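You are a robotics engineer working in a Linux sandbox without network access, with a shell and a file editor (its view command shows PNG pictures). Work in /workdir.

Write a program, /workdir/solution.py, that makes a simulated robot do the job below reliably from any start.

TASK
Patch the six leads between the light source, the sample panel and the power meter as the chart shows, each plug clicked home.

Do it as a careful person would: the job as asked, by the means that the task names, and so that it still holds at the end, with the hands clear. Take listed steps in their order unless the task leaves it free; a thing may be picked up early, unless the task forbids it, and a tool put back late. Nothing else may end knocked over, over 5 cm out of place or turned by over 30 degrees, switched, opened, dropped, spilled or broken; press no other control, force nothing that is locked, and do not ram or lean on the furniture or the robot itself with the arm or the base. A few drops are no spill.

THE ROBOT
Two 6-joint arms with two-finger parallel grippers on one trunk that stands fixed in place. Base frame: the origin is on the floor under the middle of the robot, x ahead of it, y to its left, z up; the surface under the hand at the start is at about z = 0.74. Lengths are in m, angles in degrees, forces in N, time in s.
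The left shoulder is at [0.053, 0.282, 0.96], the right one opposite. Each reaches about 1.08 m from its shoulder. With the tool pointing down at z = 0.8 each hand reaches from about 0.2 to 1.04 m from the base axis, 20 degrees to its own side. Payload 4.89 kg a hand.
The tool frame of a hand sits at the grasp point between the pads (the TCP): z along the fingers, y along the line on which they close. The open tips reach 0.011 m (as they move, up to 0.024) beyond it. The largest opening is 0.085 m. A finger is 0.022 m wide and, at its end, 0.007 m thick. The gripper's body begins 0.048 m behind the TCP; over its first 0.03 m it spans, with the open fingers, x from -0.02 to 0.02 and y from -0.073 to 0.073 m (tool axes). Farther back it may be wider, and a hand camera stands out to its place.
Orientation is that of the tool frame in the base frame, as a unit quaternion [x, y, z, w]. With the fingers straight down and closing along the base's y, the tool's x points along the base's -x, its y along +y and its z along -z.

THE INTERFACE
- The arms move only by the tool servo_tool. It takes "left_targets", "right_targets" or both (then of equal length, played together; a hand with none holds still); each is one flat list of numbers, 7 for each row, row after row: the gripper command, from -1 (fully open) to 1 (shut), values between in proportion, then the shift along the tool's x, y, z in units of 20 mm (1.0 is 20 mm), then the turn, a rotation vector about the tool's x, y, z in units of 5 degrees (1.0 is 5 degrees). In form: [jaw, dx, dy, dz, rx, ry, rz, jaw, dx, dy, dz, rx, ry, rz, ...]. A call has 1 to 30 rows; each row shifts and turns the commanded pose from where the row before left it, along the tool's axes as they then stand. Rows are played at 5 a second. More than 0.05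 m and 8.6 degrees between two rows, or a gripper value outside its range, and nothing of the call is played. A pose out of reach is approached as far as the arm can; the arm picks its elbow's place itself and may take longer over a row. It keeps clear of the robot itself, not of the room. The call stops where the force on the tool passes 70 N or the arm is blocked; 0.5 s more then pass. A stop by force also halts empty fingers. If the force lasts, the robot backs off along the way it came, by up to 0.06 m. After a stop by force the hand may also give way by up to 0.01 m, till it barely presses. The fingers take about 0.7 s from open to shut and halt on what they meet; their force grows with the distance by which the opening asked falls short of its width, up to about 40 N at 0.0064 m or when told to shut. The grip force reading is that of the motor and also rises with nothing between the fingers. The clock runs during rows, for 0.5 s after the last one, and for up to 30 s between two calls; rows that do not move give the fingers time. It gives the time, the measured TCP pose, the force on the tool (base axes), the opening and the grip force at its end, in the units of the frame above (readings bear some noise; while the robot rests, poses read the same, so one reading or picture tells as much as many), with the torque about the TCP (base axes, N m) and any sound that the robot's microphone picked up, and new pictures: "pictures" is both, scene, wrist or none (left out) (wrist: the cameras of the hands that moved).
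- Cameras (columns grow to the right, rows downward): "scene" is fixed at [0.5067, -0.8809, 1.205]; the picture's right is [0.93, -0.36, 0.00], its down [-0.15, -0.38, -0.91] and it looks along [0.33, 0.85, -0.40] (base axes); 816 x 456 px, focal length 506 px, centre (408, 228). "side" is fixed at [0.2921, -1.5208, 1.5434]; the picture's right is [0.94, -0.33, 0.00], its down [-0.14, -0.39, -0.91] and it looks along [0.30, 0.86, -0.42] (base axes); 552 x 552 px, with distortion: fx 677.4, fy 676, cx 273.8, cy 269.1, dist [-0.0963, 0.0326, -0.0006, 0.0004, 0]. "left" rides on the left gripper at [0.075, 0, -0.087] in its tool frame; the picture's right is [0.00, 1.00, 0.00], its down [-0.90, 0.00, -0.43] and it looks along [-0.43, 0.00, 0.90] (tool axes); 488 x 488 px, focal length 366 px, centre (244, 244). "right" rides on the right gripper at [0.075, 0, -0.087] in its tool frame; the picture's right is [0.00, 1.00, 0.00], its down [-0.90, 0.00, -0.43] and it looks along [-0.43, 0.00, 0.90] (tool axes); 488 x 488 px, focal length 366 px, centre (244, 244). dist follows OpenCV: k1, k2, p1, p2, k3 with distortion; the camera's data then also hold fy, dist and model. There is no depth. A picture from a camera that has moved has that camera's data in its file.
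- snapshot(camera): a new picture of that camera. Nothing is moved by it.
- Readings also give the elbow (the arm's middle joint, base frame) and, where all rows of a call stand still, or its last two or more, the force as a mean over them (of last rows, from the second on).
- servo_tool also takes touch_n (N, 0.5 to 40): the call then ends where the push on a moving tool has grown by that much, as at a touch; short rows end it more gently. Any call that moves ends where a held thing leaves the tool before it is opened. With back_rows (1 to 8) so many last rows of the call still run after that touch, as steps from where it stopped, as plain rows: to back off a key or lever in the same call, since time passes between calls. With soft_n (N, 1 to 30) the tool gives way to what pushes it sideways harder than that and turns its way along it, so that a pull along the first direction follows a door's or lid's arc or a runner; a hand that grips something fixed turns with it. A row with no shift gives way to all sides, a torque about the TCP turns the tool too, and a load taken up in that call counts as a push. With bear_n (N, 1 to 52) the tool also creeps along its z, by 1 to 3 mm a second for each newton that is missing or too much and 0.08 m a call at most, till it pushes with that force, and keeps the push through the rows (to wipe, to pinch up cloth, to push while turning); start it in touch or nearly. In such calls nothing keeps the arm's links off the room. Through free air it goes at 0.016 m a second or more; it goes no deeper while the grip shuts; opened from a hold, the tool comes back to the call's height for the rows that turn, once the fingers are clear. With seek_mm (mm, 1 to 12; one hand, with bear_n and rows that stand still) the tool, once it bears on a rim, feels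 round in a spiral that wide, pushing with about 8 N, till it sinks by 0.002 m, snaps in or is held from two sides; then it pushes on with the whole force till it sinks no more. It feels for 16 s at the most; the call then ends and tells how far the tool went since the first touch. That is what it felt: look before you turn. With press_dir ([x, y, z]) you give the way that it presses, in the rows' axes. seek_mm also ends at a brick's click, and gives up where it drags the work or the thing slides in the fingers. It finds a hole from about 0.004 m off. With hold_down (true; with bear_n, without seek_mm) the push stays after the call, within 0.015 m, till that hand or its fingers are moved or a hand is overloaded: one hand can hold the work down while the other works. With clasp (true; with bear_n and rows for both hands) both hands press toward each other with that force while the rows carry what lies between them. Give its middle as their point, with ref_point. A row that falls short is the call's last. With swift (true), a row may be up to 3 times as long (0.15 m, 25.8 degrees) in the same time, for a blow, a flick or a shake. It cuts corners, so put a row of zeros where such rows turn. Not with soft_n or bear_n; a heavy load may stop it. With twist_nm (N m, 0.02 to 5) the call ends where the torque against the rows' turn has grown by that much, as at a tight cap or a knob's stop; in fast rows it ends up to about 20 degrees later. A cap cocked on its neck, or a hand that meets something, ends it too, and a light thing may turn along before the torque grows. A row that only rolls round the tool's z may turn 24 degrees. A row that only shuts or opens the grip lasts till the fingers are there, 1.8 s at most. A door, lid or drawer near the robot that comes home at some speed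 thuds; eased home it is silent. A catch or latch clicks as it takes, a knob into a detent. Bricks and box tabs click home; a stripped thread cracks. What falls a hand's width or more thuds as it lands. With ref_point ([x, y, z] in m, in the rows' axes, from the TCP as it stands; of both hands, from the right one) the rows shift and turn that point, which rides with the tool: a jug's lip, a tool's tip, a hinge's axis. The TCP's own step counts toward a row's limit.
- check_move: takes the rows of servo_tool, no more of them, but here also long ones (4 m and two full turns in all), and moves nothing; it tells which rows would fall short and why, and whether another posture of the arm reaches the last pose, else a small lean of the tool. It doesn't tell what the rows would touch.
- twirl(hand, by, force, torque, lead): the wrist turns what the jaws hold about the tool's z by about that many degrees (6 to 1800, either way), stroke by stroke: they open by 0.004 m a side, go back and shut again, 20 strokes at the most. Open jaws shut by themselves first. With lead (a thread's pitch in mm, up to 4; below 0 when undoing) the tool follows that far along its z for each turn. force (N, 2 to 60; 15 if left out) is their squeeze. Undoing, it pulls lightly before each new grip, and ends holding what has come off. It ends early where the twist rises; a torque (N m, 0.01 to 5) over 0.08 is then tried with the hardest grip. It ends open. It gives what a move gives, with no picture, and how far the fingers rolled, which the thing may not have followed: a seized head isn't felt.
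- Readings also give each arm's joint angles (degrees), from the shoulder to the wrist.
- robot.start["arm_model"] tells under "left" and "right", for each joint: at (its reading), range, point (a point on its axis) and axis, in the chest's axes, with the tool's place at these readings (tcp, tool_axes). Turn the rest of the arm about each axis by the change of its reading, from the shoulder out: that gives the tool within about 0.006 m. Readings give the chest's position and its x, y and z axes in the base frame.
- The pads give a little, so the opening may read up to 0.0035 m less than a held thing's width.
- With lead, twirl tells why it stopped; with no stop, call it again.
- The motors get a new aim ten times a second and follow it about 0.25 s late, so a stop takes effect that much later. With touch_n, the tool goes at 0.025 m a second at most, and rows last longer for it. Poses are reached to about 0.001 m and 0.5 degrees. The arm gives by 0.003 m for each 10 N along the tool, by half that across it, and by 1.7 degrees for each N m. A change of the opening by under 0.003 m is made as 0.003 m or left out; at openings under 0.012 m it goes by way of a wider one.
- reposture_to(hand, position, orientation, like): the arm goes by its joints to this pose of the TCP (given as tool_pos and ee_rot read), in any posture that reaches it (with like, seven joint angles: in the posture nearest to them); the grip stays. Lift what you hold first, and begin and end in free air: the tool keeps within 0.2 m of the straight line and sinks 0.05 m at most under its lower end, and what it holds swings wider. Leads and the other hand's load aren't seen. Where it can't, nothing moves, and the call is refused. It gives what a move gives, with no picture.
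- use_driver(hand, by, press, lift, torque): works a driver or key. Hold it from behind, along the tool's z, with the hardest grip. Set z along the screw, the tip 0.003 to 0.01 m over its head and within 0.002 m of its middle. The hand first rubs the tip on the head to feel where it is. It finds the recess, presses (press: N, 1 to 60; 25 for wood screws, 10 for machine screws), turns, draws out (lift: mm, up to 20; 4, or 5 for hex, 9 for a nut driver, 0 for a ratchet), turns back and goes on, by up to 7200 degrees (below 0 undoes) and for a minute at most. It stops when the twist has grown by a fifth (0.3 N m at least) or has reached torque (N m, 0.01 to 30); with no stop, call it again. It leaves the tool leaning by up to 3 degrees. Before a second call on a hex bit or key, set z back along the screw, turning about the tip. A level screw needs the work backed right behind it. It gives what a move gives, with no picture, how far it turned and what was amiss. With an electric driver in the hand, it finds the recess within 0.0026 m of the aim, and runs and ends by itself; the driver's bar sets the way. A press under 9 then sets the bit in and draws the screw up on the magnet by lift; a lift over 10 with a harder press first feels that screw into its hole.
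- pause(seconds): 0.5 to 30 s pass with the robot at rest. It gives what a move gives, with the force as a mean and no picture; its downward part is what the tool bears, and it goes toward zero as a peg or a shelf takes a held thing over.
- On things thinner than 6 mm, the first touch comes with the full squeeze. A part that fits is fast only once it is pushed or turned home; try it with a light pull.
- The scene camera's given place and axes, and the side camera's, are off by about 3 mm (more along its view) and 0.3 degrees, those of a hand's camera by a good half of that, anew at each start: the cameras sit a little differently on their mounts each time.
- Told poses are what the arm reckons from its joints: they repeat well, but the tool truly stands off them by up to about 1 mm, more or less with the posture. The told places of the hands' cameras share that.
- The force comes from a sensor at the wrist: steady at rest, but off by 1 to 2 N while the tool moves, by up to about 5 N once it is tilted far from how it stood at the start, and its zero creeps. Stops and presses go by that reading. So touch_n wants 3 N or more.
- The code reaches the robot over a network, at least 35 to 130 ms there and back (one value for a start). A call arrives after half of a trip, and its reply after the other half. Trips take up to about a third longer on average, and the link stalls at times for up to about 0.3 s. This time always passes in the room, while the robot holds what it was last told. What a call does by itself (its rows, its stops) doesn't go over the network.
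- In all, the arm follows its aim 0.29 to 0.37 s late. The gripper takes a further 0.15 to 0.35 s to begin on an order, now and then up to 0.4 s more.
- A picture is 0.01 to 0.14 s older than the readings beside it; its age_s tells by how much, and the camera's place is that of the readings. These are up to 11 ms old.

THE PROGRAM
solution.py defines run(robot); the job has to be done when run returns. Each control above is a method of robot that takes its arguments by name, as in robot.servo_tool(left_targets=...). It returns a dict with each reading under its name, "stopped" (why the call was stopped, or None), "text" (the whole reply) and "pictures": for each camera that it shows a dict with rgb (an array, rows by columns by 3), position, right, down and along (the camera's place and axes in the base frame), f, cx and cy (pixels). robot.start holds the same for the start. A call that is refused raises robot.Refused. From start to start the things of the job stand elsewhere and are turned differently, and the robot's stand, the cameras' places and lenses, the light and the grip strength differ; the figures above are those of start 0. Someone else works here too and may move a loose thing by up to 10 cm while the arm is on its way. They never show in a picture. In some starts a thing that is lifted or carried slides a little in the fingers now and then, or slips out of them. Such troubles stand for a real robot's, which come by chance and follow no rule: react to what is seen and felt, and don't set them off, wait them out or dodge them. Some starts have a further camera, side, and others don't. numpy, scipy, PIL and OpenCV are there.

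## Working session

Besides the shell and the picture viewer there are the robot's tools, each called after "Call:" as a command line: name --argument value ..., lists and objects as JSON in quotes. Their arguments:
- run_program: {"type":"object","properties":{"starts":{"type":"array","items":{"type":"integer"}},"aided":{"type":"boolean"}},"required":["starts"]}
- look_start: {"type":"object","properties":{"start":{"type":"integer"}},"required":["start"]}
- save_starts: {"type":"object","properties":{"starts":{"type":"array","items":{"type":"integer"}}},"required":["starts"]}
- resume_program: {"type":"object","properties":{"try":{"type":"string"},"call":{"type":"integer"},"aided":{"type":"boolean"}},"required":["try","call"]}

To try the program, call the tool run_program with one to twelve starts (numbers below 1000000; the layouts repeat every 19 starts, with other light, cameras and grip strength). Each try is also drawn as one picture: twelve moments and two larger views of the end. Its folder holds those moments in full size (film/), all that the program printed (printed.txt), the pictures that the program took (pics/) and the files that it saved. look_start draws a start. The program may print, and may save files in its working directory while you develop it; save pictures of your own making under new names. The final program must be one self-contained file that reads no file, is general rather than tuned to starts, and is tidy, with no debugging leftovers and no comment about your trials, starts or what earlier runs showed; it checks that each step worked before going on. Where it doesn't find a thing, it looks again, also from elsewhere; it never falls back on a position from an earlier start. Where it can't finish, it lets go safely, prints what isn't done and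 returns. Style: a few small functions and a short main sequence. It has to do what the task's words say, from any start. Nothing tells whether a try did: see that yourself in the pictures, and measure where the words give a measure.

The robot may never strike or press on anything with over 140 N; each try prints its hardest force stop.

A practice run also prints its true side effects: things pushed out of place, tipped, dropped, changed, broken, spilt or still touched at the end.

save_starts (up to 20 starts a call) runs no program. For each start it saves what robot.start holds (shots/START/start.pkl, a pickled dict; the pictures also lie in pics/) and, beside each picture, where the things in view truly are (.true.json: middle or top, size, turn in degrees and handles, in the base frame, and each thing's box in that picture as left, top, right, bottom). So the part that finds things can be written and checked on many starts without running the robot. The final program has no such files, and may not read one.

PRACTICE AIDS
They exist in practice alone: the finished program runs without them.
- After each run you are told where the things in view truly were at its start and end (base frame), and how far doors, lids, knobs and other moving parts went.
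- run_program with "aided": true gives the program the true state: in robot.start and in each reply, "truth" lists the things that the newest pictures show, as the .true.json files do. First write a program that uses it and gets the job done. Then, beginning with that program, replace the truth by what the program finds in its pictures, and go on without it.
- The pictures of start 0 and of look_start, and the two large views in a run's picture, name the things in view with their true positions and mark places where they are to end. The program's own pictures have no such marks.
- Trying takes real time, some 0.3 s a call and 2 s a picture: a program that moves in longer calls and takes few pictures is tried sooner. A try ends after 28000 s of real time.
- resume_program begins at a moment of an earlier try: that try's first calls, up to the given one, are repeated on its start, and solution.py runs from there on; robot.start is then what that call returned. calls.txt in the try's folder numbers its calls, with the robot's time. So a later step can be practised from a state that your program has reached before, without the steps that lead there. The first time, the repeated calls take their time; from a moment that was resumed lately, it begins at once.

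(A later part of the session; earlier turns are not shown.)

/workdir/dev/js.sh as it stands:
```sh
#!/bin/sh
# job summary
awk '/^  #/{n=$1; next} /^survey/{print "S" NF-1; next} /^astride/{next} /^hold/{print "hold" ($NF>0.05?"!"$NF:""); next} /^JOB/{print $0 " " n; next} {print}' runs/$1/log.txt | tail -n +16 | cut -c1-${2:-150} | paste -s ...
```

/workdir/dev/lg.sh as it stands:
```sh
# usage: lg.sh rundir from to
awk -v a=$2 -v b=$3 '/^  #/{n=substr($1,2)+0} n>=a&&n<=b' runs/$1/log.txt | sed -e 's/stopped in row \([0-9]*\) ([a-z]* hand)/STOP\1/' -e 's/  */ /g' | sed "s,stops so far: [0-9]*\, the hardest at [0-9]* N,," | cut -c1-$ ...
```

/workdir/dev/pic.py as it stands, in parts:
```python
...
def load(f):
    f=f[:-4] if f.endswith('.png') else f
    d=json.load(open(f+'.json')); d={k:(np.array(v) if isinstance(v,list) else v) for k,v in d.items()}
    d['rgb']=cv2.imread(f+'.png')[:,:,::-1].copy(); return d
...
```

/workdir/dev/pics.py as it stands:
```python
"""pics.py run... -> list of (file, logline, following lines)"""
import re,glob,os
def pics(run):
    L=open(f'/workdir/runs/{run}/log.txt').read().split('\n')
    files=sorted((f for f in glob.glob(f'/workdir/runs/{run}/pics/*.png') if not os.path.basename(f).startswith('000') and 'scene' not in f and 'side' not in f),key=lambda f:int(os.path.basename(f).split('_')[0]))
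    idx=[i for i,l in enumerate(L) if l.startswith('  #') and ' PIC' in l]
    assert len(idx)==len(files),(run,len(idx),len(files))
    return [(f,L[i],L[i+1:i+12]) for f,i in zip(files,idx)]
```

Call:
run_program --starts '[17,12,6,3,2,5,8,10]'

```text
start 17: the program ran to its end; ended at 728 s after 355 calls; force stops 0; side effects: none; picture: runs/013_start17/film.png
truly, at the start (base frame, m): yellow test lead middle [0.679, 0.129, 0.742]; yellow test plug middle [0.679, -0.072, 0.745], turned -176.0 degrees; yellow test plug middle [0.707, -0.005, 0.745], turned -176.0 degrees; orange test lead middle [0.847, -0.418, 0.742]; orange test plug middle [0.839, -0.229, 0.745], turned 12.0 degrees; orange test plug middle [0.884, -0.286, 0.745], turned 12.0 degrees; purple test lead middle [0.762, 0.036, 0.745]; purple test plug middle [0.845, -0.137, 0.745], turned -150.0 degrees; purple test plug middle [0.84, -0.064, 0.745], turned -150.0 degrees; green test lead middle [0.717, -0.524, 0.742]; green test plug middle [0.775, -0.333, 0.745], turned -21.0 degrees; green test plug middle [0.781, -0.405, 0.745], turned -21.0 degrees; red test lead middle [0.802, 0.088, 0.742]; red test plug middle [0.736, -0.1, 0.745], turned 165.0 degrees; red test plug middle [0.784, -0.046, 0.745], turned 165.0 degrees; blue test lead middle [0.684, -0.459, 0.743]
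truly, at the end (base frame, m): yellow test lead middle [0.77, 0.002, 0.759]; yellow test plug middle [0.886, 0.155, 0.786], turned -90.0 degrees; yellow test plug middle [0.886, -0.128, 0.786], turned -90.0 degrees; orange test lead middle [0.744, -0.143, 0.753]; orange test plug middle [0.886, -0.04, 0.786], turned -90.0 degrees; orange test plug middle [0.808, -0.029, 0.747], turned -40.0 degrees; purple test lead middle [0.744, -0.051, 0.755]; purple test plug middle [0.885, -0.216, 0.786], turned -90.0 degrees; purple test plug middle [0.886, 0.067, 0.786], turned -90.0 degrees; green test lead middle [0.762, -0.269, 0.759]; green test plug middle [0.886, -0.084, 0.786], turned -90.0 degrees; green test plug middle [0.885, -0.413, 0.786], turned -90.0 degrees; red test lead middle [0.75, -0.275, 0.756]; red test plug middle [0.885, -0.456, 0.786], turned -90.0 degrees; red test plug middle [0.885, -0.172, 0.786], turned -90.0 degrees; blue test lead middle [0.729, -0.314, 0.754]
Not patched: B

start 12: the program ran to its end; ended at 625 s after 294 calls; force stops 1, the hardest at 118 N; side effects: none; picture: runs/013_start12/film.png
truly, at the start (base frame, m): yellow test lead middle [0.625, 0.041, 0.692]; yellow test plug middle [0.688, -0.123, 0.745], turned -162.0 degrees; yellow test plug middle [0.694, -0.051, 0.745], turned -147.0 degrees; orange test lead middle [0.864, -0.423, 0.742]; orange test plug middle [0.846, -0.226, 0.745], turned 1.0 degrees; orange test plug middle [0.879, -0.29, 0.745], turned 1.0 degrees; purple test lead middle [0.833, 0.047, 0.742]; purple test plug middle [0.75, -0.132, 0.745], turned 159.0 degrees; purple test plug middle [0.803, -0.082, 0.745], turned 159.0 degrees; green test lead middle [0.7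, -0.434, 0.742]; green test plug middle [0.757, -0.244, 0.745], turned -22.0 degrees; green test plug middle [0.764, -0.315, 0.745], turned -22.0 degrees; red test lead middle [0.697, 0.194, 0.742]; red test plug middle [0.777, 0.012, 0.745], turned -153.0 degrees; red test plug middle [0.775, 0.084, 0.745], turned -152.0 degrees; blue test lead middle [0.644, -0.45, 0.738]
truly, at the end (base frame, m): yellow test lead middle [0.775, -0.022, 0.759]; yellow test plug middle [0.886, 0.156, 0.787], turned -90.0 degrees; yellow test plug middle [0.886, -0.128, 0.786], turned -90.0 degrees; orange test lead middle [0.82, 0.02, 0.765]; orange test plug middle [0.886, 0.112, 0.786], turned -90.0 degrees; orange test plug middle [0.885, -0.039, 0.786], turned -92.0 degrees; purple test lead middle [0.767, -0.031, 0.757]; purple test plug middle [0.885, -0.216, 0.786], turned -90.0 degrees; purple test plug middle [0.885, 0.067, 0.786], turned -90.0 degrees; green test lead middle [0.753, -0.272, 0.755]; green test plug middle [0.885, -0.085, 0.786], turned -88.0 degrees; green test plug middle [0.885, -0.412, 0.786], turned -90.0 degrees; red test lead middle [0.779, -0.25, 0.762]; red test plug middle [0.885, -0.455, 0.786], turned -92.0 degrees; red test plug middle [0.885, -0.171, 0.786], turned -92.0 degrees; blue test lead middle [0.75, -0.324, 0.756]
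All six leads are patched.

start 6: the program ran to its end; ended at 474 s after 236 calls; force stops 0; side effects: none; picture: runs/013_start6/film.png
truly, at the start (base frame, m): yellow test lead middle [0.687, 0.117, 0.742]; yellow test plug middle [0.664, -0.083, 0.745], turned 178.0 degrees; yellow test plug middle [0.699, -0.019, 0.745], turned 178.0 degrees; orange test lead middle [0.801, -0.39, 0.742]; orange test plug middle [0.782, -0.193, 0.745], turned 1.0 degrees; orange test plug middle [0.816, -0.258, 0.745], turned 1.0 degrees; purple test lead middle [0.827, 0.127, 0.742]; purple test plug middle [0.817, -0.07, 0.745], turned -179.0 degrees; purple test plug middle [0.848, -0.004, 0.745], turned -179.0 degrees; green test lead middle [0.737, -0.417, 0.742]; green test plug middle [0.7, -0.221, 0.745], turned -5.0 degrees; green test plug middle [0.726, -0.289, 0.745], turned -5.0 degrees; red test lead middle [0.799, 0.016, 0.744]; red test plug middle [0.826, -0.167, 0.745], turned 173.0 degrees; red test plug middle [0.866, -0.106, 0.745], turned 173.0 degrees; blue test lead middle [0.683, -0.544, 0.742]
truly, at the end (base frame, m): yellow test lead middle [0.763, -0.052, 0.759]; yellow test plug middle [0.885, 0.106, 0.787], turned -90.0 degrees; yellow test plug middle [0.885, -0.178, 0.786], turned -90.0 degrees; orange test lead middle [0.794, -0.088, 0.767]; orange test plug middle [0.885, 0.061, 0.786], turned -89.0 degrees; orange test plug middle [0.885, -0.09, 0.786], turned -90.0 degrees; purple test lead middle [0.754, -0.09, 0.753]; purple test plug middle [0.885, -0.266, 0.786], turned -90.0 degrees; purple test plug middle [0.886, 0.018, 0.786], turned -90.0 degrees; green test lead middle [0.832, -0.326, 0.759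]; green test plug middle [0.885, -0.462, 0.786], turned -90.0 degrees; green test plug middle [0.885, -0.134, 0.786], turned -90.0 degrees; red test lead middle [0.844, -0.319, 0.769]; red test plug middle [0.885, -0.222, 0.786], turned -90.0 degrees; red test plug middle [0.885, -0.506, 0.786], turned -91.0 degrees; blue test lead middle [0.744, -0.429, 0.755]
All six leads are patched.

start 3: the program ran to its end; ended at 594 s after 289 calls; force stops 0; side effects: none; picture: runs/013_start3/film.png
truly, at the start (base frame, m): yellow test lead middle [0.565, 0.093, 0.662]; yellow test plug middle [0.627, -0.044, 0.745], turned -159.0 degrees; yellow test plug middle [0.627, 0.031, 0.746], turned -137.0 degrees; orange test lead middle [0.763, -0.52, 0.742]; orange test plug middle [0.794, -0.325, 0.745], turned -13.0 degrees; orange test plug middle [0.81, -0.396, 0.745], turned -13.0 degrees; purple test lead middle [0.769, 0.085, 0.742]; purple test plug middle [0.772, -0.112, 0.745], turned -165.0 degrees; purple test plug middle [0.786, -0.041, 0.745], turned -165.0 degrees; green test lead middle [0.699, -0.424, 0.742]; green test plug middle [0.712, -0.225, 0.745], turned -19.0 degrees; green test plug middle [0.721, -0.297, 0.745], turned -19.0 degrees; red test lead middle [0.724, 0.116, 0.742]; red test plug middle [0.703, -0.082, 0.745], turned 178.0 degrees; red test plug middle [0.737, -0.019, 0.745], turned 178.0 degrees; blue test lead middle [0.607, -0.465, 0.741]
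truly, at the end (base frame, m): yellow test lead middle [0.715, -0.045, 0.754]; yellow test plug middle [0.835, -0.128, 0.786], turned -90.0 degrees; yellow test plug middle [0.836, 0.155, 0.786], turned -90.0 degrees; orange test lead middle [0.754, -0.037, 0.764]; orange test plug middle [0.835, -0.04, 0.786], turned -90.0 degrees; orange test plug middle [0.836, 0.111, 0.786], turned -89.0 degrees; purple test lead middle [0.76, -0.007, 0.753]; purple test plug middle [0.835, -0.216, 0.786], turned -90.0 degrees; purple test plug middle [0.835, 0.068, 0.786], turned -90.0 degrees; green test lead middle [0.701, -0.264, 0.755]; green test plug middle [0.836, -0.084, 0.786], turned -90.0 degrees; green test plug middle [0.835, -0.412, 0.786], turned -90.0 degrees; red test lead middle [0.725, -0.278, 0.758]; red test plug middle [0.835, -0.456, 0.786], turned -90.0 degrees; red test plug middle [0.836, -0.172, 0.786], turned -90.0 degrees; blue test lead middle [0.673, -0.322, 0.756]
All six leads are patched.

start 2: the program ran to its end; ended at 584 s after 300 calls; force stops 0; side effects: none; picture: runs/013_start2/film.png
truly, at the start (base frame, m): yellow test lead middle [0.661, 0.162, 0.742]; yellow test plug middle [0.623, -0.035, 0.745], turned 173.0 degrees; yellow test plug middle [0.663, 0.025, 0.745], turned 173.0 degrees; orange test lead middle [0.774, -0.401, 0.742]; orange test plug middle [0.821, -0.212, 0.745], turned -35.0 degrees; orange test plug middle [0.811, -0.283, 0.745], turned -35.0 degrees; purple test lead middle [0.77, 0.08, 0.742]; purple test plug middle [0.732, -0.114, 0.745], turned 174.0 degrees; purple test plug middle [0.771, -0.053, 0.745], turned 174.0 degrees; green test lead middle [0.667, -0.464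, 0.742]; green test plug middle [0.711, -0.27, 0.745], turned -17.0 degrees; green test plug middle [0.723, -0.341, 0.745], turned -17.0 degrees; red test lead middle [0.732, 0.24, 0.742]; red test plug middle [0.718, 0.041, 0.745], turned -180.0 degrees; red test plug middle [0.75, 0.106, 0.745], turned -180.0 degrees; blue test lead middle [0.629, -0.382, 0.742]
truly, at the end (base frame, m): yellow test lead middle [0.73, 0.108, 0.766]; yellow test plug middle [0.836, 0.205, 0.786], turned -90.0 degrees; yellow test plug middle [0.836, -0.078, 0.786], turned -90.0 degrees; orange test lead middle [0.71, 0.103, 0.755]; orange test plug middle [0.836, 0.01, 0.786], turned -90.0 degrees; orange test plug middle [0.836, 0.161, 0.786], turned -90.0 degrees; purple test lead middle [0.78, 0.001, 0.76]; purple test plug middle [0.836, 0.117, 0.786], turned -90.0 degrees; purple test plug middle [0.835, -0.166, 0.786], turned -90.0 degrees; green test lead middle [0.744, -0.211, 0.76]; green test plug middle [0.835, -0.362, 0.786], turned -90.0 degrees; green test plug middle [0.836, -0.034, 0.786], turned -90.0 degrees; red test lead middle [0.739, -0.288, 0.765]; red test plug middle [0.835, -0.406, 0.786], turned -90.0 degrees; red test plug middle [0.835, -0.123, 0.786], turned -88.0 degrees; blue test lead middle [0.715, -0.31, 0.754]
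All six leads are patched.

start 5: the program ran to its end; ended at 523 s after 248 calls; force stops 0; side effects: none; picture: runs/013_start5/film.png
truly, at the start (base frame, m): yellow test lead middle [0.669, 0.296, 0.743]; yellow test plug middle [0.646, 0.096, 0.745], turned 177.0 degrees; yellow test plug middle [0.681, 0.159, 0.745], turned 176.0 degrees; orange test lead middle [0.705, -0.352, 0.743]; orange test plug middle [0.797, -0.178, 0.745], turned -31.0 degrees; orange test plug middle [0.791, -0.249, 0.745], turned -31.0 degrees; purple test lead middle [0.767, 0.179, 0.742]; purple test plug middle [0.742, -0.017, 0.745], turned -177.0 degrees; purple test plug middle [0.771, 0.049, 0.745], turned -177.0 degrees; green test lead middle [0.741, -0.226, 0.744]; green test plug middle [0.645, -0.057, 0.745], turned 26.0 degrees; green test plug middle [0.702, -0.101, 0.745], turned 26.0 degrees; red test lead middle [0.699, 0.215, 0.742]; red test plug middle [0.708, 0.015, 0.745], turned -173.0 degrees; red test plug middle [0.732, 0.084, 0.745], turned -173.0 degrees; blue test lead middle [0.619, -0.381, 0.742]
truly, at the end (base frame, m): yellow test lead middle [0.692, 0.135, 0.754]; yellow test plug middle [0.836, -0.028, 0.786], turned -90.0 degrees; yellow test plug middle [0.836, 0.256, 0.786], turned -90.0 degrees; orange test lead middle [0.742, 0.044, 0.756]; orange test plug middle [0.836, 0.212, 0.786], turned -90.0 degrees; orange test plug middle [0.836, 0.06, 0.786], turned -90.0 degrees; purple test lead middle [0.79, 0.063, 0.755]; purple test plug middle [0.836, -0.116, 0.786], turned -90.0 degrees; purple test plug middle [0.836, 0.168, 0.786], turned -90.0 degrees; green test lead middle [0.773, -0.127, 0.77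]; green test plug middle [0.836, 0.016, 0.786], turned -90.0 degrees; green test plug middle [0.836, -0.312, 0.786], turned -90.0 degrees; red test lead middle [0.7, -0.217, 0.755]; red test plug middle [0.836, -0.356, 0.786], turned -90.0 degrees; red test plug middle [0.836, -0.072, 0.786], turned -90.0 degrees; blue test lead middle [0.788, -0.182, 0.754]
All six leads are patched.

start 8: the program ran to its end; ended at 548 s after 267 calls; force stops 0; side effects: none; picture: runs/013_start8/film.png
truly, at the start (base frame, m): yellow test lead middle [0.565, 0.04, 0.662]; yellow test plug middle [0.627, -0.098, 0.745], turned -159.0 degrees; yellow test plug middle [0.627, -0.022, 0.746], turned -136.0 degrees; orange test lead middle [0.794, -0.344, 0.742]; orange test plug middle [0.763, -0.158, 0.745], turned 20.0 degrees; orange test plug middle [0.815, -0.208, 0.745], turned 20.0 degrees; purple test lead middle [0.717, 0.11, 0.742]; purple test plug middle [0.795, -0.072, 0.745], turned -153.0 degrees; purple test plug middle [0.794, 0.001, 0.745], turned -153.0 degrees; green test lead middle [0.697, -0.392, 0.742]; green test plug middle [0.71, -0.197, 0.745], turned -25.0 degrees; green test plug middle [0.711, -0.269, 0.745], turned -25.0 degrees; red test lead middle [0.65, 0.191, 0.742]; red test plug middle [0.735, 0.01, 0.745], turned -151.0 degrees; red test plug middle [0.731, 0.083, 0.745], turned -151.0 degrees; blue test lead middle [0.648, -0.43, 0.742]
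truly, at the end (base frame, m): yellow test lead middle [0.691, 0.049, 0.754]; yellow test plug middle [0.835, -0.078, 0.786], turned -90.0 degrees; yellow test plug middle [0.836, 0.205, 0.786], turned -90.0 degrees; orange test lead middle [0.726, 0.024, 0.757]; orange test plug middle [0.836, 0.161, 0.786], turned -90.0 degrees; orange test plug middle [0.836, 0.01, 0.786], turned -90.0 degrees; purple test lead middle [0.695, -0.01, 0.754]; purple test plug middle [0.835, -0.166, 0.786], turned -90.0 degrees; purple test plug middle [0.836, 0.118, 0.786], turned -90.0 degrees; green test lead middle [0.729, -0.234, 0.755]; green test plug middle [0.835, -0.034, 0.785], turned -90.0 degrees; green test plug middle [0.835, -0.362, 0.786], turned -90.0 degrees; red test lead middle [0.721, -0.206, 0.756]; red test plug middle [0.835, -0.406, 0.786], turned -91.0 degrees; red test plug middle [0.836, -0.122, 0.786], turned -90.0 degrees; blue test lead middle [0.693, -0.328, 0.755]
All six leads are patched.

start 10: the program ran to its end; ended at 468 s after 223 calls; force stops 0; side effects: none; picture: runs/013_start10/film.png
truly, at the start (base frame, m): yellow test lead middle [0.626, 0.14, 0.742]; yellow test plug middle [0.613, -0.061, 0.745], turned -180.0 degrees; yellow test plug middle [0.645, 0.004, 0.745], turned -180.0 degrees; orange test lead middle [0.708, -0.379, 0.742]; orange test plug middle [0.763, -0.195, 0.745], turned -18.0 degrees; orange test plug middle [0.774, -0.259, 0.745], turned -21.0 degrees; purple test lead middle [0.765, 0.103, 0.742]; purple test plug middle [0.808, -0.09, 0.745], turned -164.0 degrees; purple test plug middle [0.82, -0.019, 0.745], turned -164.0 degrees; green test lead middle [0.626, -0.289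, 0.742]; green test plug middle [0.655, -0.092, 0.745], turned -12.0 degrees; green test plug middle [0.672, -0.162, 0.745], turned -12.0 degrees; red test lead middle [0.696, 0.189, 0.742]; red test plug middle [0.726, -0.008, 0.745], turned -167.0 degrees; red test plug middle [0.743, 0.062, 0.745], turned -167.0 degrees; blue test lead middle [0.663, -0.462, 0.742]
truly, at the end (base frame, m): yellow test lead middle [0.727, 0.058, 0.757]; yellow test plug middle [0.836, 0.205, 0.786], turned -90.0 degrees; yellow test plug middle [0.835, -0.078, 0.786], turned -90.0 degrees; orange test lead middle [0.723, 0.141, 0.756]; orange test plug middle [0.836, 0.161, 0.786], turned -90.0 degrees; orange test plug middle [0.836, 0.01, 0.786], turned -90.0 degrees; purple test lead middle [0.735, 0.041, 0.757]; purple test plug middle [0.835, -0.165, 0.786], turned -92.0 degrees; purple test plug middle [0.836, 0.117, 0.786], turned -89.0 degrees; green test lead middle [0.725, -0.232, 0.766]; green test plug middle [0.835, -0.362, 0.786], turned -90.0 degrees; green test plug middle [0.836, -0.034, 0.786], turned -90.0 degrees; red test lead middle [0.705, -0.217, 0.754]; red test plug middle [0.835, -0.406, 0.786], turned -90.0 degrees; red test plug middle [0.835, -0.122, 0.786], turned -90.0 degrees; blue test lead middle [0.698, -0.334, 0.755]
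All six leads are patched.
```

```bash
cd /workdir; mkdir -p dev/v3; cp dev/p*_*.py dev/v3/; sh dev/js.sh 013_start17 70; echo; sh dev/js.sh 013_start12 70
```

```text
S12 
JOB orange B right 0.031 24.0 #10 close (0.8807,-0.2847,103.7,1.58,) grasp 0.031 24.0 slide (0.821,-0.285,95) touch -0.7 gap 0.0 S12 
JOB orange B right 0.031 24.0 #21 close (0.8789,-0.2857,99.0,1.58,) grasp -0.024 27.0 slide (0.799,-0.286,95) touch -0.7 interrupted stopped in row 1 (right hand): the held thing left the too S12 
JOB orange B right 0.031 27.0 #31 close (0.8827,-0.2839,97.5,1.54,) grasp 0.031 27.0 slide (0.803,-0.284,97) touch -0.8 gap 0.0 S12 
JOB orange B right 0.031 27.0 #42 close (0.8833,-0.2846,96.5,1.54,) grasp 0.031 27.0 slide (0.823,-0.285,97) touch -0.2 gap 0.0 S12 
JOB purple 3 IN right 0.0 3.0 #53 close (0.8430,-0.1376,-59.6,1.67,) grasp 0.0 3.0 touch 0.3 gap 14.3 hold fed 0.5 sought 7.1 pushed 3 IN snap 11.1 S11 
JOB purple C left 0.0 3.0 #67 close (0.8405,-0.0643,-62.8,1.63,) grasp 0.0 3.0 touch 0.4 gap 14.9 relay S11 
JOB purple C left #79 close (0.8259,-0.0903,-71.0,1.65,) touch 0.2 gap 14.3 hold fed 4.8 pushed C snap 11.2 S10 
JOB orange 1 IN right 0.031 27.0 #92 close (0.8818,-0.2853,95.3,1.54,) grasp 0.031 27.0 slide (0.825,-0.306,95) touch -0.9 gap 0.0 S10 
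JOB orange 1 IN right 0.031 27.0 #104 close (0.8803,-0.2863,95.8,1.54,) grasp -0.024 27.0 slide (0.824,-0.307,96) touch -0.4 gap 0.0 S10 
JOB orange 1 IN right -0.024 27.0 #115 close (0.8809,-0.2853,95.3,1.54,) grasp -0.024 27.0 slide (0.825,-0.306,95) touch -0.4 gap 0.0 S10 
JOB orange 1 IN right 0.031 24.0 #126 close (0.8804,-0.2847,95.8,1.57,) grasp -0.024 27.0 slide (0.820,-0.285,96) touch -0.8 gap 0.0 S10 
JOB orange 1 IN right -0.024 27.0 #137 close (0.8801,-0.2844,96.4,1.55,) grasp -0.024 27.0 slide (0.824,-0.305,96) touch -0.6 gap 0.0 S10 
JOB orange 1 IN right 0.031 24.0 #148 close (0.8799,-0.2834,95.2,1.58,) grasp 0.031 27.0 slide (0.824,-0.304,95) touch -0.6 gap 0.0 S10 
JOB green Y right #159 close (0.7803,-0.4042,68.6,1.65,) touch 0.4 gap 14.3 hold fed 5.2 pushed Y snap 11.5 S9 
JOB green 1 OUT right #172 close (0.7743,-0.3326,68.6,1.67,) touch 0.3 gap 14.3 hold fed 5.1 pushed 1 OUT snap 11.4 S8 
JOB red 2 OUT right #185 close (0.7822,-0.0466,-105.1,1.65,) touch 0.4 gap 14.3 hold fed 5.3 pushed 2 OUT snap 11.2 S7 
JOB red Z right #198 close (0.7334,-0.1023,-88.7,1.65,) touch 0.3 gap 14.3 hold fed 4.9 pushed Z snap 11.9 S6 
JOB blue X right #211 close (0.7109,-0.3245,67.9,1.51,) touch 2.7 gap 14.3 back out hold fed 0.1 sought 6.9 pushed X snap 11.4 S5 
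JOB yellow 2 IN right #226 close (0.7015,-0.0078,-82.8,1.59,) touch 2.6 gap 14.3 hold fed 5.2 pushed 2 IN snap 11.1 S4 
JOB yellow A left #239 close (0.6759,-0.0741,-65.8,1.59,) touch 2.0 gap 14.3 hold fed 4.9 pushed A snap 11.0 S3 
JOB orange 1 IN right -0.024 27.0 #253 close (0.8785,-0.2845,95.8,1.55,) grasp -0.024 27.0 slide (0.818,-0.285,96) touch -0.4 interrupted stopped in row 1 (right hand): the held thing left the too S3 
JOB blue 3 OUT right #264 close (0.6890,-0.2632,78.3,1.51,) touch 0.2 gap 14.3 back out hold fed 4.5 pushed 3 OUT snap 10.8 S2 
JOB orange 1 IN right #278 close (0.7613,-0.2269,97.7,1.56,) touch 2.1 gap 14.3 hold fed 5.4 pushed 1 IN snap 12.1 S1 inspect A 1.0 1.0 inspect B 0.0 0.0 inspect C 1.0 1.0 inspect 1 IN 1.0 1.0 inspect 1 OUT 1.0 1.0 inspect 2 IN 1.0 1.0 inspect 2 OUT 1.0 1.0 inspect 3 IN 1.0 1.0 inspect 3 OUT 1.0 1.0 inspect X 1.0 1.0 inspect Y 1.0 1.0 inspect Z 1.0 1.0 S1 inspect A 1.0 1.0 inspect B 0.0 0.0 inspect C 1.0 1.0 inspect 1 IN 1.0 1.0 inspect 1 OUT 1.0 1.0 inspect 2 IN 1.0 1.0 inspect 2 OUT 1.0 1.0 inspect 3 IN 1.0 1.0 inspect 3 OUT 1.0 1.0 inspect X 1.0 1.0 inspect Y 1.0 1.0 inspect Z 1.0 1.0 S1 
JOB orange B right -0.121 -0.0 #305 grasp -0.121 -0.0 slide (0.815,-0.304,86) touch 0.5 gap 1.9 S1 
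JOB orange B right 0.0 -15.0 #315 close (0.8511,-0.3280,54.0,1.58,) grasp -0.024 -24.0 slide (0.821,-0.317,54) touch -0.1 gap 0.0 S1 
JOB orange B right 0.0 -15.0 #326 close (0.8565,-0.3276,51.8,1.57,) grasp -0.024 -21.0 slide (0.826,-0.317,52) touch -0.2 gap 7.7 S1 
JOB orange B right 0.0 -15.0 #337 close (0.8607,-0.3237,47.7,1.60,) grasp 0.0 -15.0 touch -0.2 gap 15.2 relay S1 inspect A 1.0 1.0 inspect B 0.0 0.0 inspect C 1.0 1.0 inspect 1 IN 1.0 1.0 inspect 1 OUT 1.0 1.0 inspect 2 IN 1.0 1.0 inspect 2 OUT 1.0 1.0 inspect 3 IN 1.0 1.0 inspect 3 OUT 1.0 1.0 inspect X 1.0 1.0 inspect Y 1.0 1.0 inspect Z 1.0 1.0

S12 
JOB orange 1 IN right -0.024 24.0 #10 close (0.8795,-0.2879,92.6,1.56,) grasp -0.024 27.0 slide (0.820,-0.288,93) touch -0.3 gap 7.9 S12 
JOB orange 1 IN right #21 close (0.8200,-0.2909,90.4,1.40,) (0.8132,-0.2720,74.9,0.94, touch 0.6 gap 14.4 hold fed 5.4 pushed 1 IN snap 12.2 S11 
JOB orange B right #34 close (0.8212,-0.2247,56.0,1.64,) touch 0.4 gap 14.4 relay S11 
JOB orange B left #45 close (0.7195,-0.1877,32.4,1.64,) touch -0.3 gap 14.4 hold fed 4.8 pushed B snap 10.7 S10 
JOB green Y right #59 close (0.7636,-0.3159,68.3,1.66,) touch 0.4 gap 14.4 hold fed 5.4 pushed Y snap 11.7 S9 
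JOB green 1 OUT right #73 close (0.7562,-0.2415,69.1,1.67,) touch 0.5 gap 14.4 hold fed 5.5 pushed 1 OUT snap 12.0 S8 
JOB blue 3 OUT right 0.0 -15.0 #86 close (0.6748,-0.2336,26.7,1.52,) grasp 0.0 -15.0 touch -0.1 gap 15.1 relay S8 
JOB blue 3 OUT right #97 close (0.7032,-0.2876,28.3,1.61,) touch 0.3 gap 14.4 hold fed 5.1 pushed 3 OUT snap 14.2 S7 
JOB blue X right #110 close (0.7035,-0.2368,41.9,1.02,True) grasp -0.024 0.0 slide (0.693,-0.296,42) touch 4.9 gap 1.1 S7 
JOB blue X right #121 close (0.7061,-0.2391,52.9,1.57,) touch 2.8 gap 14.4 hold fed 5.2 pushed X snap 12.3 S6 
JOB red 2 OUT right #134 close (0.7763,0.0846,-62.5,1.65,) touch 0.7 gap 14.4 hold fed 4.0 pushed 2 OUT snap 12.3 S5 
JOB red Z right #147 close (0.7738,0.0085,-41.0,1.49,) touch 0.5 gap 14.4 back out hold fed 5.6 pushed Z snap 12.2 S4 
JOB yellow 2 IN right #161 close (0.6522,-0.1646,-62.3,1.59,) touch 0.3 gap 14.4 hold S4 
JOB yellow 2 IN right #173 close (0.8215,-0.2092,-5.4,1.63,) touch 0.6 gap 14.4 hold fed 5.7 pushed 2 IN snap 12.4 S3 
JOB yellow A left -0.024 -0.0 #186 close (0.6731,-0.2084,-11.6,1.54,True) grasp -0.024 -0.0 slide None S3 
JOB yellow A left -0.024 -0.0 #189 close (0.6729,-0.2082,-11.6,1.55,True) grasp -0.024 -0.0 slide None S3 
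JOB yellow A right 0.031 -0.0 #191 close (0.6732,-0.2085,-11.8,1.54,True) grasp 0.031 -0.0 slide (0.718,-0.208,-12) touch 0.7 gap 11.5 S3 
JOB yellow A left #203 close (0.7181,-0.2086,-10.9,1.43,) touch -0.2 gap 14.4 back out interrupted stopped in row 10 (left hand): the force on the tool passe S3 
JOB purple 3 IN right #217 close (0.8057,-0.0822,-109.4,1.37,True) grasp -0.024 -3.0 slide (0.795,-0.023,-109) touch 0.5 gap 7.9 S2 
JOB purple C left 0.0 3.0 #232 close (0.8019,-0.0528,-113.6,1.50,) grasp 0.0 3.0 touch -0.5 gap 14.4 hold fed -0.5 sought 0.9 hold fed 1.2 sought 6.8 pushed C snap 11.4 S2 
JOB purple 3 IN right #250 close (0.7768,0.0168,-53.3,1.65,) touch 0.5 gap 14.4 hold fed 5.8 pushed 3 IN snap 13.4 S1 
JOB yellow A left #264 close (0.7562,-0.1331,46.7,1.58,) touch -0.3 gap 15.1 relay S1 
JOB yellow A left #276 close (0.8225,-0.0694,23.4,1.54,) touch -0.3 gap 14.4 hold fed 4.7 pushed A snap 13.1 inspect A 1.0 1.0 inspect B 1.0 1.0 inspect C 1.0 1.0 inspect 1 IN 1.0 1.0 inspect 1 OUT 1.0 1.0 inspect 2 IN 1.0 1.0 inspect 2 OUT 1.0 1.0 inspect 3 IN 1.0 1.0 inspect 3 OUT 1.0 1.0 inspect X 1.0 1.0 inspect Y 1.0 1.0 inspect Z 1.0 1.0
```

```bash
cd /workdir; sh dev/lg.sh 013_start12 203 217 400; sh dev/lg.sh 013_start17 11 32 330
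```

```text
 #203 t=412.6 r n=8 p=[ 0.7131 -0.1496 1.1102] a=[-0.2 -0.3 -0. ] f=[0.4 0.8 0.3] g=85.3 PIC 
survey y(0.717,-0.209,-11,1.5) p(0.748,-0.133,-116,1.3) p(0.803,-0.084,-109,1.1)
JOB yellow A left 0.0 -0.0
 #204 t=416.3 r n=11 p=[ 0.582 -0.5803 1.0291] a=[0.3 0.3 0.1] f=[-0.2 1.3 0.9] g=85.3 
 #205 t=420.6 l n=18 p=[ 0.7131 -0.2086 0.8338] a=[-10.7 10. 0.4] f=[0.1 0.3 0.1] g=19.1 PIC 
close (0.7181,-0.2086,-10.9,1.43,False)
grasp 0.0 -0.0
 #206 t=422.1 l n=3 p=[ 0.7144 -0.2078 0.7851] a=[-10.6 9.8 -0.2] f=[-0.5 0.9 0.4] g=19.1 
 #207 t=423.9 l n=1 p=[ 0.7149 -0.2082 0.7651] a=[-11.2 10. 0.2] f=[-0.1 0.1 0.9] g=19.1 {'touch_n': 4} STOP1: TOUCH 
touch -0.2
 #208 t=424.9 l n=1 p=[ 0.7138 -0.2074 0.7682] a=[-10.6 10.3 -0.4] f=[-0.5 0.5 -0.7] g=19.1 
 #209 t=425.8 l n=1 p=[ 0.7138 -0.2074 0.7683] a=[-10.6 10.3 -0.4] f=[-0.5 0.6 -0.5] g=19.1 PIC 
astride
 #210 t=427.2 l n=1 p=[ 0.7138 -0.2074 0.7683] a=[-10.6 10.3 -0.4] f=[-0.7 0.3 -0.4] g=14.4 
gap 14.4
back out
 #211 t=428.9 l n=4 p=[ 0.6891 -0.2028 0.7706] a=[-10.6 10.3 -0.4] f=[ 0.1 0.4 -0.2] g=14.4 {'touch_n': 10} 
 #212 t=432.3 l n=16 p=[ 0.7563 -0.067 0.8346] a=[-4.9 12.8 -4.9] f=[ 8.6 -30.2 -2.9] g=14.4 PIC  | STOP10: the force on the tool passed its limit at 118 N (the readings are from after the stop); the commanded pose is now the measured one 
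interrupted STOP10: the force on the tool passed its limit at 118 N (the readings are from after the stop); the commanded pose is now the measured one
 #213 t=433.2 l n=1 p=[ 0.7566 -0.0682 0.8343] a=[-4.9 12.6 -4.7] f=[ 7.3 -26.2 -2.8] g=14.4 {'touch_n': 15}  
 #214 t=435.4 l n=2 p=[ 0.7577 -0.0706 0.8077] a=[-4.8 13. -5.2] f=[ 3.3 -13.8 -1. ] g=14.4 {'touch_n': 3}  | STOP2: TOUCH 
 #215 t=437.7 l n=1 p=[ 0.7583 -0.0729 0.8085] a=[-4.5 12.9 -5.8] f=[-0.8 0.3 0.1] g=21.2  
 #216 t=438.9 l n=2 p=[ 0.758 -0.0609 0.8766] a=[-5. 12.6 -4.6] f=[-1.1 0.9 -0.9] g=21.2  
 #217 t=441.0 l n=7 p=[ 0.7128 -0.0496 1.1103] a=[ -0.2 0. -12.5] f=[-0.4 0.7 -0.6] g=85.3 PIC  
survey y(0.754,-0.140,44,1.4) p(0.804,-0.082,-109,1.2) p(0.747,-0.130,-119,1.0)
JOB purple 3 IN right 0.0 -0.0
 #11 t=27.7 r n=16 p=[ 0.843 -0.2938 0.8378] a=[-75.1 -0.2 23.9] f=[ 0.5 -0.8 0.3] g=19.5 PIC 
close (0.8807,-0.2847,103.7,1.58,False)
grasp 0.031 24.0
slide (0.821,-0.285,95)
 #12 t=28.8 r n=1 p=[ 0.8198 -0.2677 0.8674] a=[-76.2 0.2 24.5] f=[-0.1 -0.8 0.1] g=19.5 
 #13 t=30.1 r n=3 p=[ 0.8543 -0.2594 0.788 ] a=[-76.2 -0.2 23.6] f=[-0.1 -1.4 1.2] g=16.4 
 #14 t=31.9 r n=1 p=[ 0.8641 -0.2568 0.7673] a=[-76.1 0.1 24.1] f=[-0.6 -1.9 1.3] g=16.4 {'touch_n': 4} STOP1: TOUCH 
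touch -0.7
 #15 t=32.8 r n=1 p=[ 0.864 -0.2569 0.7673] a=[-76.6 -0.1 24.1] f=[ 0. -2. 2.7] g=16.4 
 #16 t=33.7 r n=1 p=[ 0.864 -0.2569 0.7673] a=[-76.6 -0.1 24.1] f=[ 0.2 -1.9 2.9] g=16.4 PIC 
astride
 #17 t=35.0 r n=1 p=[ 0.8638 -0.2568 0.7694] a=[-76.6 0.1 24.3] f=[-1.4 0.1 5.6] g=0.0 
gap 0.0
 #18 t=36.2 r n=11 p=[ 0.8491 -0.2571 0.7689] a=[-78.2 -0.1 23.9] f=[-0.2 -1.3 -0.1] g=0.0 {'touch_n': 12} STOP4: the held thing left the tool; the commanded pose is now the measured one 
 #19 t=37.5 r n=1 p=[ 0.8494 -0.2572 0.771 ] a=[-78.2 -0.1 23.9] f=[ 1. -1.2 3.9] g=18.9 
 #20 t=38.6 r n=2 p=[ 0.8213 -0.2627 0.8326] a=[-78.2 -0.1 23.9] f=[ 0.9 -0.9 -0.4] g=18.9 
 #21 t=42.3 r n=15 p=[ 0.7146 -0.1506 1.1102] a=[-0.3 0. -0.1] f=[-0.1 0.6 0.5] g=84.9 PIC 
survey r(0.735,-0.102,-105,1.6) r(0.783,-0.047,-104,1.4) o(0.827,-0.228,103,1.5) o(0.879,-0.285,100,1.4) y(0.705,-0.008,-87,1.6) y(0.678,-0.075,-86,1.6) g(0.773,-0.332,70,1.6) g(0.779,-0.403,70,1.6) b(0.684,-0.257,88,1.6) b(0.713,-0.325,86,1.6) p(0.843,-0.138,-61,1.6) p(0.838,-0.067,-61,1.5)
JOB orange B right 0.031 24.0
 #22 t=47.5 r n=17 p=[ 0.8389 -0.2911 0.8374] a=[-79.8 0.1 24. ] f=[-1.2 -1.4 0.9] g=18.3 PIC 
close (0.8789,-0.2857,99.0,1.58,False)
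grasp -0.024 27.0
slide (0.799,-0.286,95)
 #23 t=49.5 r n=1 p=[ 0.8208 -0.3186 0.8674] a=[-81. -0.3 26.8] f=[ 0.3 -1.6 0.4] g=18.3 
 #24 t=51.6 r n=3 p=[ 0.8622 -0.3135 0.7873] a=[-80.9 0. 27.2] f=[-0.5 -1. -0.2] g=13.6 
 #25 t=53.6 r n=1 p=[ 0.8717 -0.3113 0.7668] a=[-80.9 0. 27.1] f=[-0.4 -1.3 0.9] g=13.6 {'touch_n': 4} STOP1: TOUCH 
touch -0.7
 #26 t=54.5 r n=1 p=[ 0.8718 -0.3113 0.7667] a=[-81.5 -0.1 26.7] f=[-0.4 -1.2 2.5] g=13.3 
 #27 t=55.3 r n=1 p=[ 0.8717 -0.3113 0.7666] a=[-81.5 -0.1 26.7] f=[-0.6 -1.4 2.9] g=13.6 PIC 
astride
 #28 t=57.1 r n=1 p=[ 0.872 -0.3119 0.7685] a=[-81.5 -0.1 26.7] f=[-0.1 -2. 1.9] g=0.0 STOP1: the held thing left the tool; the commanded pose is now the measured one 
interrupted STOP1: the held thing left the tool; the commanded pose is now the measured one
 #29 t=58.6 r n=1 p=[ 0.872 -0.3118 0.7686] a=[-81.5 -0.1 26.7] f=[-0.1 -1.4 0.4] g=20.8 
 #30 t=59.7 r n=2 p=[ 0.8416 -0.3171 0.8306] a=[-81.5 -0.2 26.7] f=[-0.5 -1.9 0. ] g=20.8 
 #31 t=63.4 r n=15 p=[ 0.7125 -0.1498 1.1097] a=[-0. -0. 0.1] f=[ 0.3 -0.4 0.4] g=85.3 PIC 
survey r(0.735,-0.102,-105,1.6) r(0.783,-0.047,-104,1.4) o(0.827,-0.228,103,1.5) o(0.882,-0.284,98,1.4) y(0.678,-0.075,-86,1.6) y(0.705,-0.008,-87,1.6) g(0.773,-0.332,70,1.6) g(0.779,-0.403,70,1.6) b(0.684,-0.257,88,1.6) b(0.713,-0.325,86,1.6) p(0.843,-0.138,-61,1.6) p(0.838,-0.067,-61,1.5)
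JOB orange B right 0.031 27.0
 #32 t=68.6 r n=17 p=[ 0.8367 -0.2906 0.8386] a=[-81.9 -0. 27.2] f=[ 0.2 -0.9 0.9] g=18.9 PIC 
close (0.8827,-0.2839,97.5,1.54,False)
grasp 0.031 27.0
slide (0.803,-0.284,97)
```

```bash
cd /workdir; for s in 6 3 2 5 8 10; do echo "== $s"; sh dev/js.sh 013_start$s 70 | sed 's/inspect [A-Z0-9 ]* 1.0 1.0//g; s/touch [-0-9.]* gap 14.[3-5] hold fed [3-6].[0-9] pushed [A-Z0-9 ]* snap [0-9.]*/OK/' | grep -v -E "^JOB [a-z]+ [A-Z0-9 ]+ (left|right) #[0-9]+ close \([-0-9.,]*\) OK S[0-9]+ $"; done
```

```text
== 6
S12 
JOB red Z right -0.024 -21.0 #10 close (0.8653,-0.1111,-98.0,1.62,) grasp -0.024 -21.0 slide (0.755,-0.111,-98) touch -0.8 gap 8.4 S12 
JOB purple C right 0.0 12.0 #34 close (0.8504,-0.0044,-89.7,1.64,) grasp 0.0 12.0 touch -1.2 gap 15.6 relay S11 
JOB orange B right #71 close (0.7556,-0.1974,78.0,1.53,) touch -0.3 gap 14.4 relay S9 
JOB purple 3 IN right #110 close (0.7575,-0.0888,-101.3,1.62,) touch -0.3 gap 14.4 back out hold fed 4.8 pushed 3 IN snap 10.8 S6 
JOB blue 3 OUT right #163 close (0.6894,-0.3457,84.0,1.65,) touch -0.2 gap 14.4 hold fed -0.6 sought 6.5 pushed 3 OUT snap 11.6 S2 
JOB yellow 2 IN right #177 close (0.6886,-0.0323,-84.4,1.41,) touch 0.8 gap 14.4 back out hold!0.864 S2 
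JOB yellow 2 IN right 0.031 -0.0 #190 close (0.7516,-0.2009,-4.8,1.60,) grasp 0.031 -0.0 slide (0.755,-0.221,-5) touch 2.6 gap 11.6 S2 
JOB yellow A left #214 close (0.6595,-0.0864,-58.0,1.59,) touch 2.9 gap 14.4 hold fed 1.0 sought 7.7 pushed A  9.0 pushed A snap 13.7            
== 3
S12 
JOB orange B right 0.0 -15.0 #38 close (0.8105,-0.3934,76.9,1.53,) grasp 0.0 -15.0 touch -0.5 gap 15.2 relay S10 
JOB purple C right 0.0 3.0 #63 close (0.7842,-0.0404,-74.8,1.66,) grasp 0.0 3.0 touch 0.0 gap 14.4 hold fed 0.0 sought 5.7 pushed C  8.1 pushed C  10.8 pushed C  18.0 press home S8 
JOB purple 3 IN right 0.031 18.0 #89 close (0.7696,-0.1116,-75.4,1.35,True) grasp -0.024 -0.0 slide (0.777,-0.067,-75) touch 4.1 gap 7.6 S8 
JOB orange 1 IN right #116 close (0.7846,-0.2924,9.0,1.46,) touch 0.3 gap 14.4 hold S7 
JOB orange 1 IN right #128 close (0.6548,-0.0509,-7.7,1.30,) touch 0.1 gap 14.8 relay S7 
JOB orange 1 IN right #139 close (0.6470,-0.1090,-7.9,1.49,) touch 7.3 S7 
JOB orange 1 IN right -0.024 -0.0 #145 close (0.6475,-0.1058,-8.6,1.62,) grasp -0.024 -0.0 slide (0.651,-0.086,-9) touch 0.3 gap 8.4 S7 
JOB red 2 OUT right #169 close (0.7344,-0.0178,-87.7,1.62,) touch 7.5 S6 
JOB red 2 OUT right -0.024 -0.0 #201 close (0.7294,-0.0182,-86.8,1.45,True) grasp -0.024 -0.0 slide (0.683,0.020,-87) touch 0.2 gap 8.0 S4 
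JOB red 2 OUT right #212 close (0.6830,0.0186,-86.8,1.55,) touch 0.1 gap 14.4 back out hold fed 4.7 pushed 2 OUT snap 11.4 S3 
JOB blue X right #239 close (0.6602,-0.3388,39.7,1.47,) touch 7.0 S2 
JOB blue 3 OUT right #245 close (0.6605,-0.2694,66.9,1.66,) touch 0.3 gap 14.4 back out hold fed 5.6 pushed 3 OUT snap 11.9 S1 
JOB blue X right 0.031 0.0 #259 close (0.6586,-0.3382,42.1,1.51,True) grasp -0.024 0.0 slide (0.648,-0.397,42) touch 0.3 gap 8.0 S1 
JOB blue X right #270 close (0.6511,-0.3945,35.7,1.63,) OK            
== 2
S12 
JOB orange 1 IN right -0.024 -18.0 #10 close (0.8228,-0.2107,55.9,1.59,) grasp -0.024 -18.0 slide (0.791,-0.211,56) touch -0.2 gap 8.4 S12 
JOB orange B left 0.031 -15.0 #21 close (0.7893,-0.2130,56.8,1.58,) grasp 0.031 -15.0 slide (0.779,-0.196,57) touch 0.4 gap 12.2 S12 
JOB orange B left 0.031 -9.0 #33 close (0.7804,-0.1964,59.6,1.61,) grasp 0.031 -12.0 slide (0.770,-0.179,60) touch 0.6 gap 11.8 S12 
JOB orange B right 0.0 -12.0 #58 close (0.8126,-0.2820,52.4,1.61,) grasp 0.0 -12.0 touch -0.1 gap 15.2 relay S11 
JOB orange B right #69 close (0.7214,-0.1974,57.8,1.64,) touch 0.3 gap 14.4 relay S11 
JOB orange B right #80 close (0.7321,-0.1805,47.1,1.63,) touch 0.3 gap 14.4 relay S11 
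JOB purple C left #119 close (0.7330,-0.1147,-87.6,1.65,) touch 9.9 S9 
JOB red 2 OUT right #126 close (0.7483,0.1073,-90.0,1.67,) grasp -0.024 -0.0 slide (0.745,0.127,-90) touch 0.3 gap 8.4 S9 
JOB red 2 OUT right -0.024 -0.0 #138 close (0.7432,0.1282,-89.0,1.65,) grasp -0.024 -0.0 slide (0.747,0.108,-89) touch 0.6 gap 8.0 S9 
JOB purple C left -0.024 -0.0 #227 close (0.7332,-0.1151,-79.8,1.68,) grasp -0.024 -0.0 slide (0.723,-0.132,-80) touch 0.9 gap 8.4 S3 
JOB yellow A left #265 close (0.6233,-0.0371,-85.1,1.63,) touch 9.3 S1 
JOB yellow A left -0.024 -0.0 #271 close (0.6245,-0.0369,-80.0,1.65,) grasp -0.024 -0.0 slide (0.640,-0.050,-80) touch 1.0 gap 8.4 S1 
JOB yellow A left #282 close (0.6417,-0.0492,-76.6,1.63,) OK            
== 5
S12 
JOB orange B left 0.031 -18.0 #10 close (0.7938,-0.1775,59.4,1.48,) grasp 0.031 -18.0 slide (0.790,-0.158,59) touch 1.3 gap 0.0 S12 
JOB orange B right 0.0 -6.0 #22 close (0.8037,-0.1806,54.6,1.52,) grasp 0.0 -9.0 touch -0.0 gap 15.2 relay S12 
JOB purple C left 0.0 12.0 #62 close (0.7717,0.0460,-87.3,1.64,) grasp 0.0 12.0 touch 0.2 gap 15.2 relay S10 
JOB blue 3 OUT right 0.031 0.0 #156 close (0.6897,-0.0771,-159.0,1.37,) grasp 0.031 0.0 slide (0.660,-0.088,-95) touch 0.2 gap 11.5 S4 
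JOB green 1 OUT right -0.024 21.0 #194 close (0.6453,-0.0605,-178.5,1.31,) grasp 0.031 0.0 slide (0.651,-0.092,-95) touch 0.4 gap 11.5 S2 
JOB green 1 OUT right #205 close (0.6529,-0.0911,-96.6,1.60,) grasp -0.024 0.0 slide (0.672,-0.098,-95) touch 4.2 gap 8.0 S2 
JOB green Y right #229 close (0.6488,-0.0377,148.5,1.63,) OK            
== 8
S12 
JOB purple C left 0.0 6.0 #38 close (0.7931,-0.0004,-63.4,1.64,) grasp 0.0 3.0 touch -0.3 gap 14.4 hold fed 0.5 sought 6.8 pushed C snap 11.4 S9 
JOB orange 1 IN right -0.024 24.0 #53 close (0.8160,-0.2076,111.1,1.53,) grasp -0.024 24.0 slide (0.760,-0.228,111) touch -0.2 gap 8.0 S9 
JOB purple 3 IN right -0.024 3.0 #78 close (0.7970,-0.0726,-63.1,1.46,) grasp -0.024 3.0 slide (0.778,-0.066,-63) touch 0.6 gap 8.4 S8 
JOB purple 3 IN right -0.024 -0.0 #89 close (0.7794,-0.0658,-65.9,1.52,) grasp 0.0 15.0 touch 3.8 gap 1.6 S8 
JOB purple 3 IN right 0.0 6.0 #98 close (0.7980,-0.0580,-66.8,1.63,) grasp -0.024 6.0 slide (0.723,-0.085,-67) touch 0.4 gap 8.4 S8 
JOB red Z right 0.031 -0.0 #135 close (0.6929,-0.0084,-66.4,1.18,True) grasp 0.031 -0.0 slide (0.701,-0.053,-66) touch 2.6 gap 11.6 S6 
JOB green Y right 0.031 0.0 #175 close (0.7148,-0.2598,85.2,1.35,True) grasp 0.031 0.0 slide (0.737,-0.221,85) touch 4.1 gap 11.6 S4 
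JOB blue 3 OUT right #212 close (0.6361,-0.2304,89.3,1.64,) touch 0.4 gap 14.4 hold fed 1.5 sought 6.7 pushed 3 OUT snap 11.7 S1 
JOB orange B left 0.031 -0.0 #226 close (0.7464,-0.1412,95.9,1.43,True) grasp 0.031 -0.0 slide (0.716,-0.089,95) touch 2.8 gap 11.6 S1 
JOB orange B left 0.031 -0.0 #238 close (0.7167,-0.0916,98.2,1.34,True) grasp 0.031 -0.0 slide (0.706,-0.032,98) touch 4.6 gap 11.6 S1 
JOB orange B left #249 close (0.7033,-0.0301,98.0,1.50,) OK            
== 10
S12 
JOB purple C left -0.024 18.0 #10 close (0.8187,-0.0180,-74.1,1.61,) grasp -0.024 18.0 slide (0.784,0.011,-74) touch 0.2 gap 8.0 S12 
JOB purple C left 0.0 3.0 #22 close (0.7864,0.0083,-83.8,1.56,) grasp 0.0 3.0 touch 3.0 gap 14.4 hold fed -0.0 sought 6.5 pushed C snap 11.1 S11 
JOB purple 3 IN right 0.0 12.0 #36 close (0.8045,-0.0892,-68.8,1.65,) grasp 0.0 12.0 touch 0.2 gap 15.2 relay S11 
JOB orange B left #74 close (0.7600,-0.1658,23.6,1.43,) touch 3.8 gap 14.4 hold!0.458 S9 
JOB orange B left -0.024 -0.0 #87 close (0.7944,0.1439,-4.3,1.43,) grasp -0.024 -0.0 slide (0.791,0.164,-4) touch 3.3 gap 8.4 S9 
JOB orange B left #98 close (0.7914,0.1618,8.5,1.55,) grasp 0.0 -6.0 OK S8 
JOB green 1 OUT right #164 close (0.6700,-0.1602,75.9,1.64,) touch 0.6 gap 14.4 back out hold fed 5.3 pushed 1 OUT snap 11.5 S3 
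JOB yellow A left #205 close (0.6114,-0.0634,-52.8,1.62,) OK            
```

```bash
cd /workdir; cat dev/sheet3.py; python3 dev/sheet3.py 013_start12 160 300 1.6 2 survey 0,0,488,300 >/dev/null; python3 - <<'EOF'
import json,glob
from collections import Counter
c=Counter()
for f in glob.glob('/workdir/shots/*/pics/*.json'):
    if 'true' in f: continue
    d=json.load(open(f)); c[(f.split('_')[-1],'dist' in d)]+=1
print(c)
EOF
```

```text
"""sheet3.py RUN from to scale cols [kinds] : all wrist pictures between log numbers"""
import sys,cv2,numpy as np
sys.path.insert(0,'/workdir/dev')
from pics import pics
run,a,b,sc,cols=sys.argv[1],int(sys.argv[2]),int(sys.argv[3]),float(sys.argv[4]),int(sys.argv[5])
T=[]
for f,l,nx in pics(run):
    n=int(l.split()[0][1:])
    if a<=n<=b and (len(sys.argv)<7 or any(nx[0].startswith(k) for k in sys.argv[6].split(','))):
        im=cv2.imread(f)
        if len(sys.argv)>7: c=[int(v) for v in sys.argv[7].split(',')]; im=im[c[1]:c[3],c[0]:c[2]]
        im=cv2.resize(im,None,fx=sc,fy=sc,interpolation=cv2.INTER_AREA if sc<1 else cv2.INTER_CUBIC)[::-1,::-1].copy()
        cv2.putText(im,f'#{n} '+nx[0][:12],(2,11),0,.4,(255,255,0),1); T.append(im)
h,w=T[0].shape[:2]; M=np.zeros((-(-len(T)//cols)*h,cols*w,3),np.uint8)
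for k,i in enumerate(T): M[k//cols*h:k//cols*h+h,k%cols*w:k%cols*w+w]=i
cv2.imwrite('/workdir/dev/a.png',M)
Counter({('left.json', False): 19, ('scene.json', False): 19, ('side.json', True): 19, ('right.json', False): 19})
```

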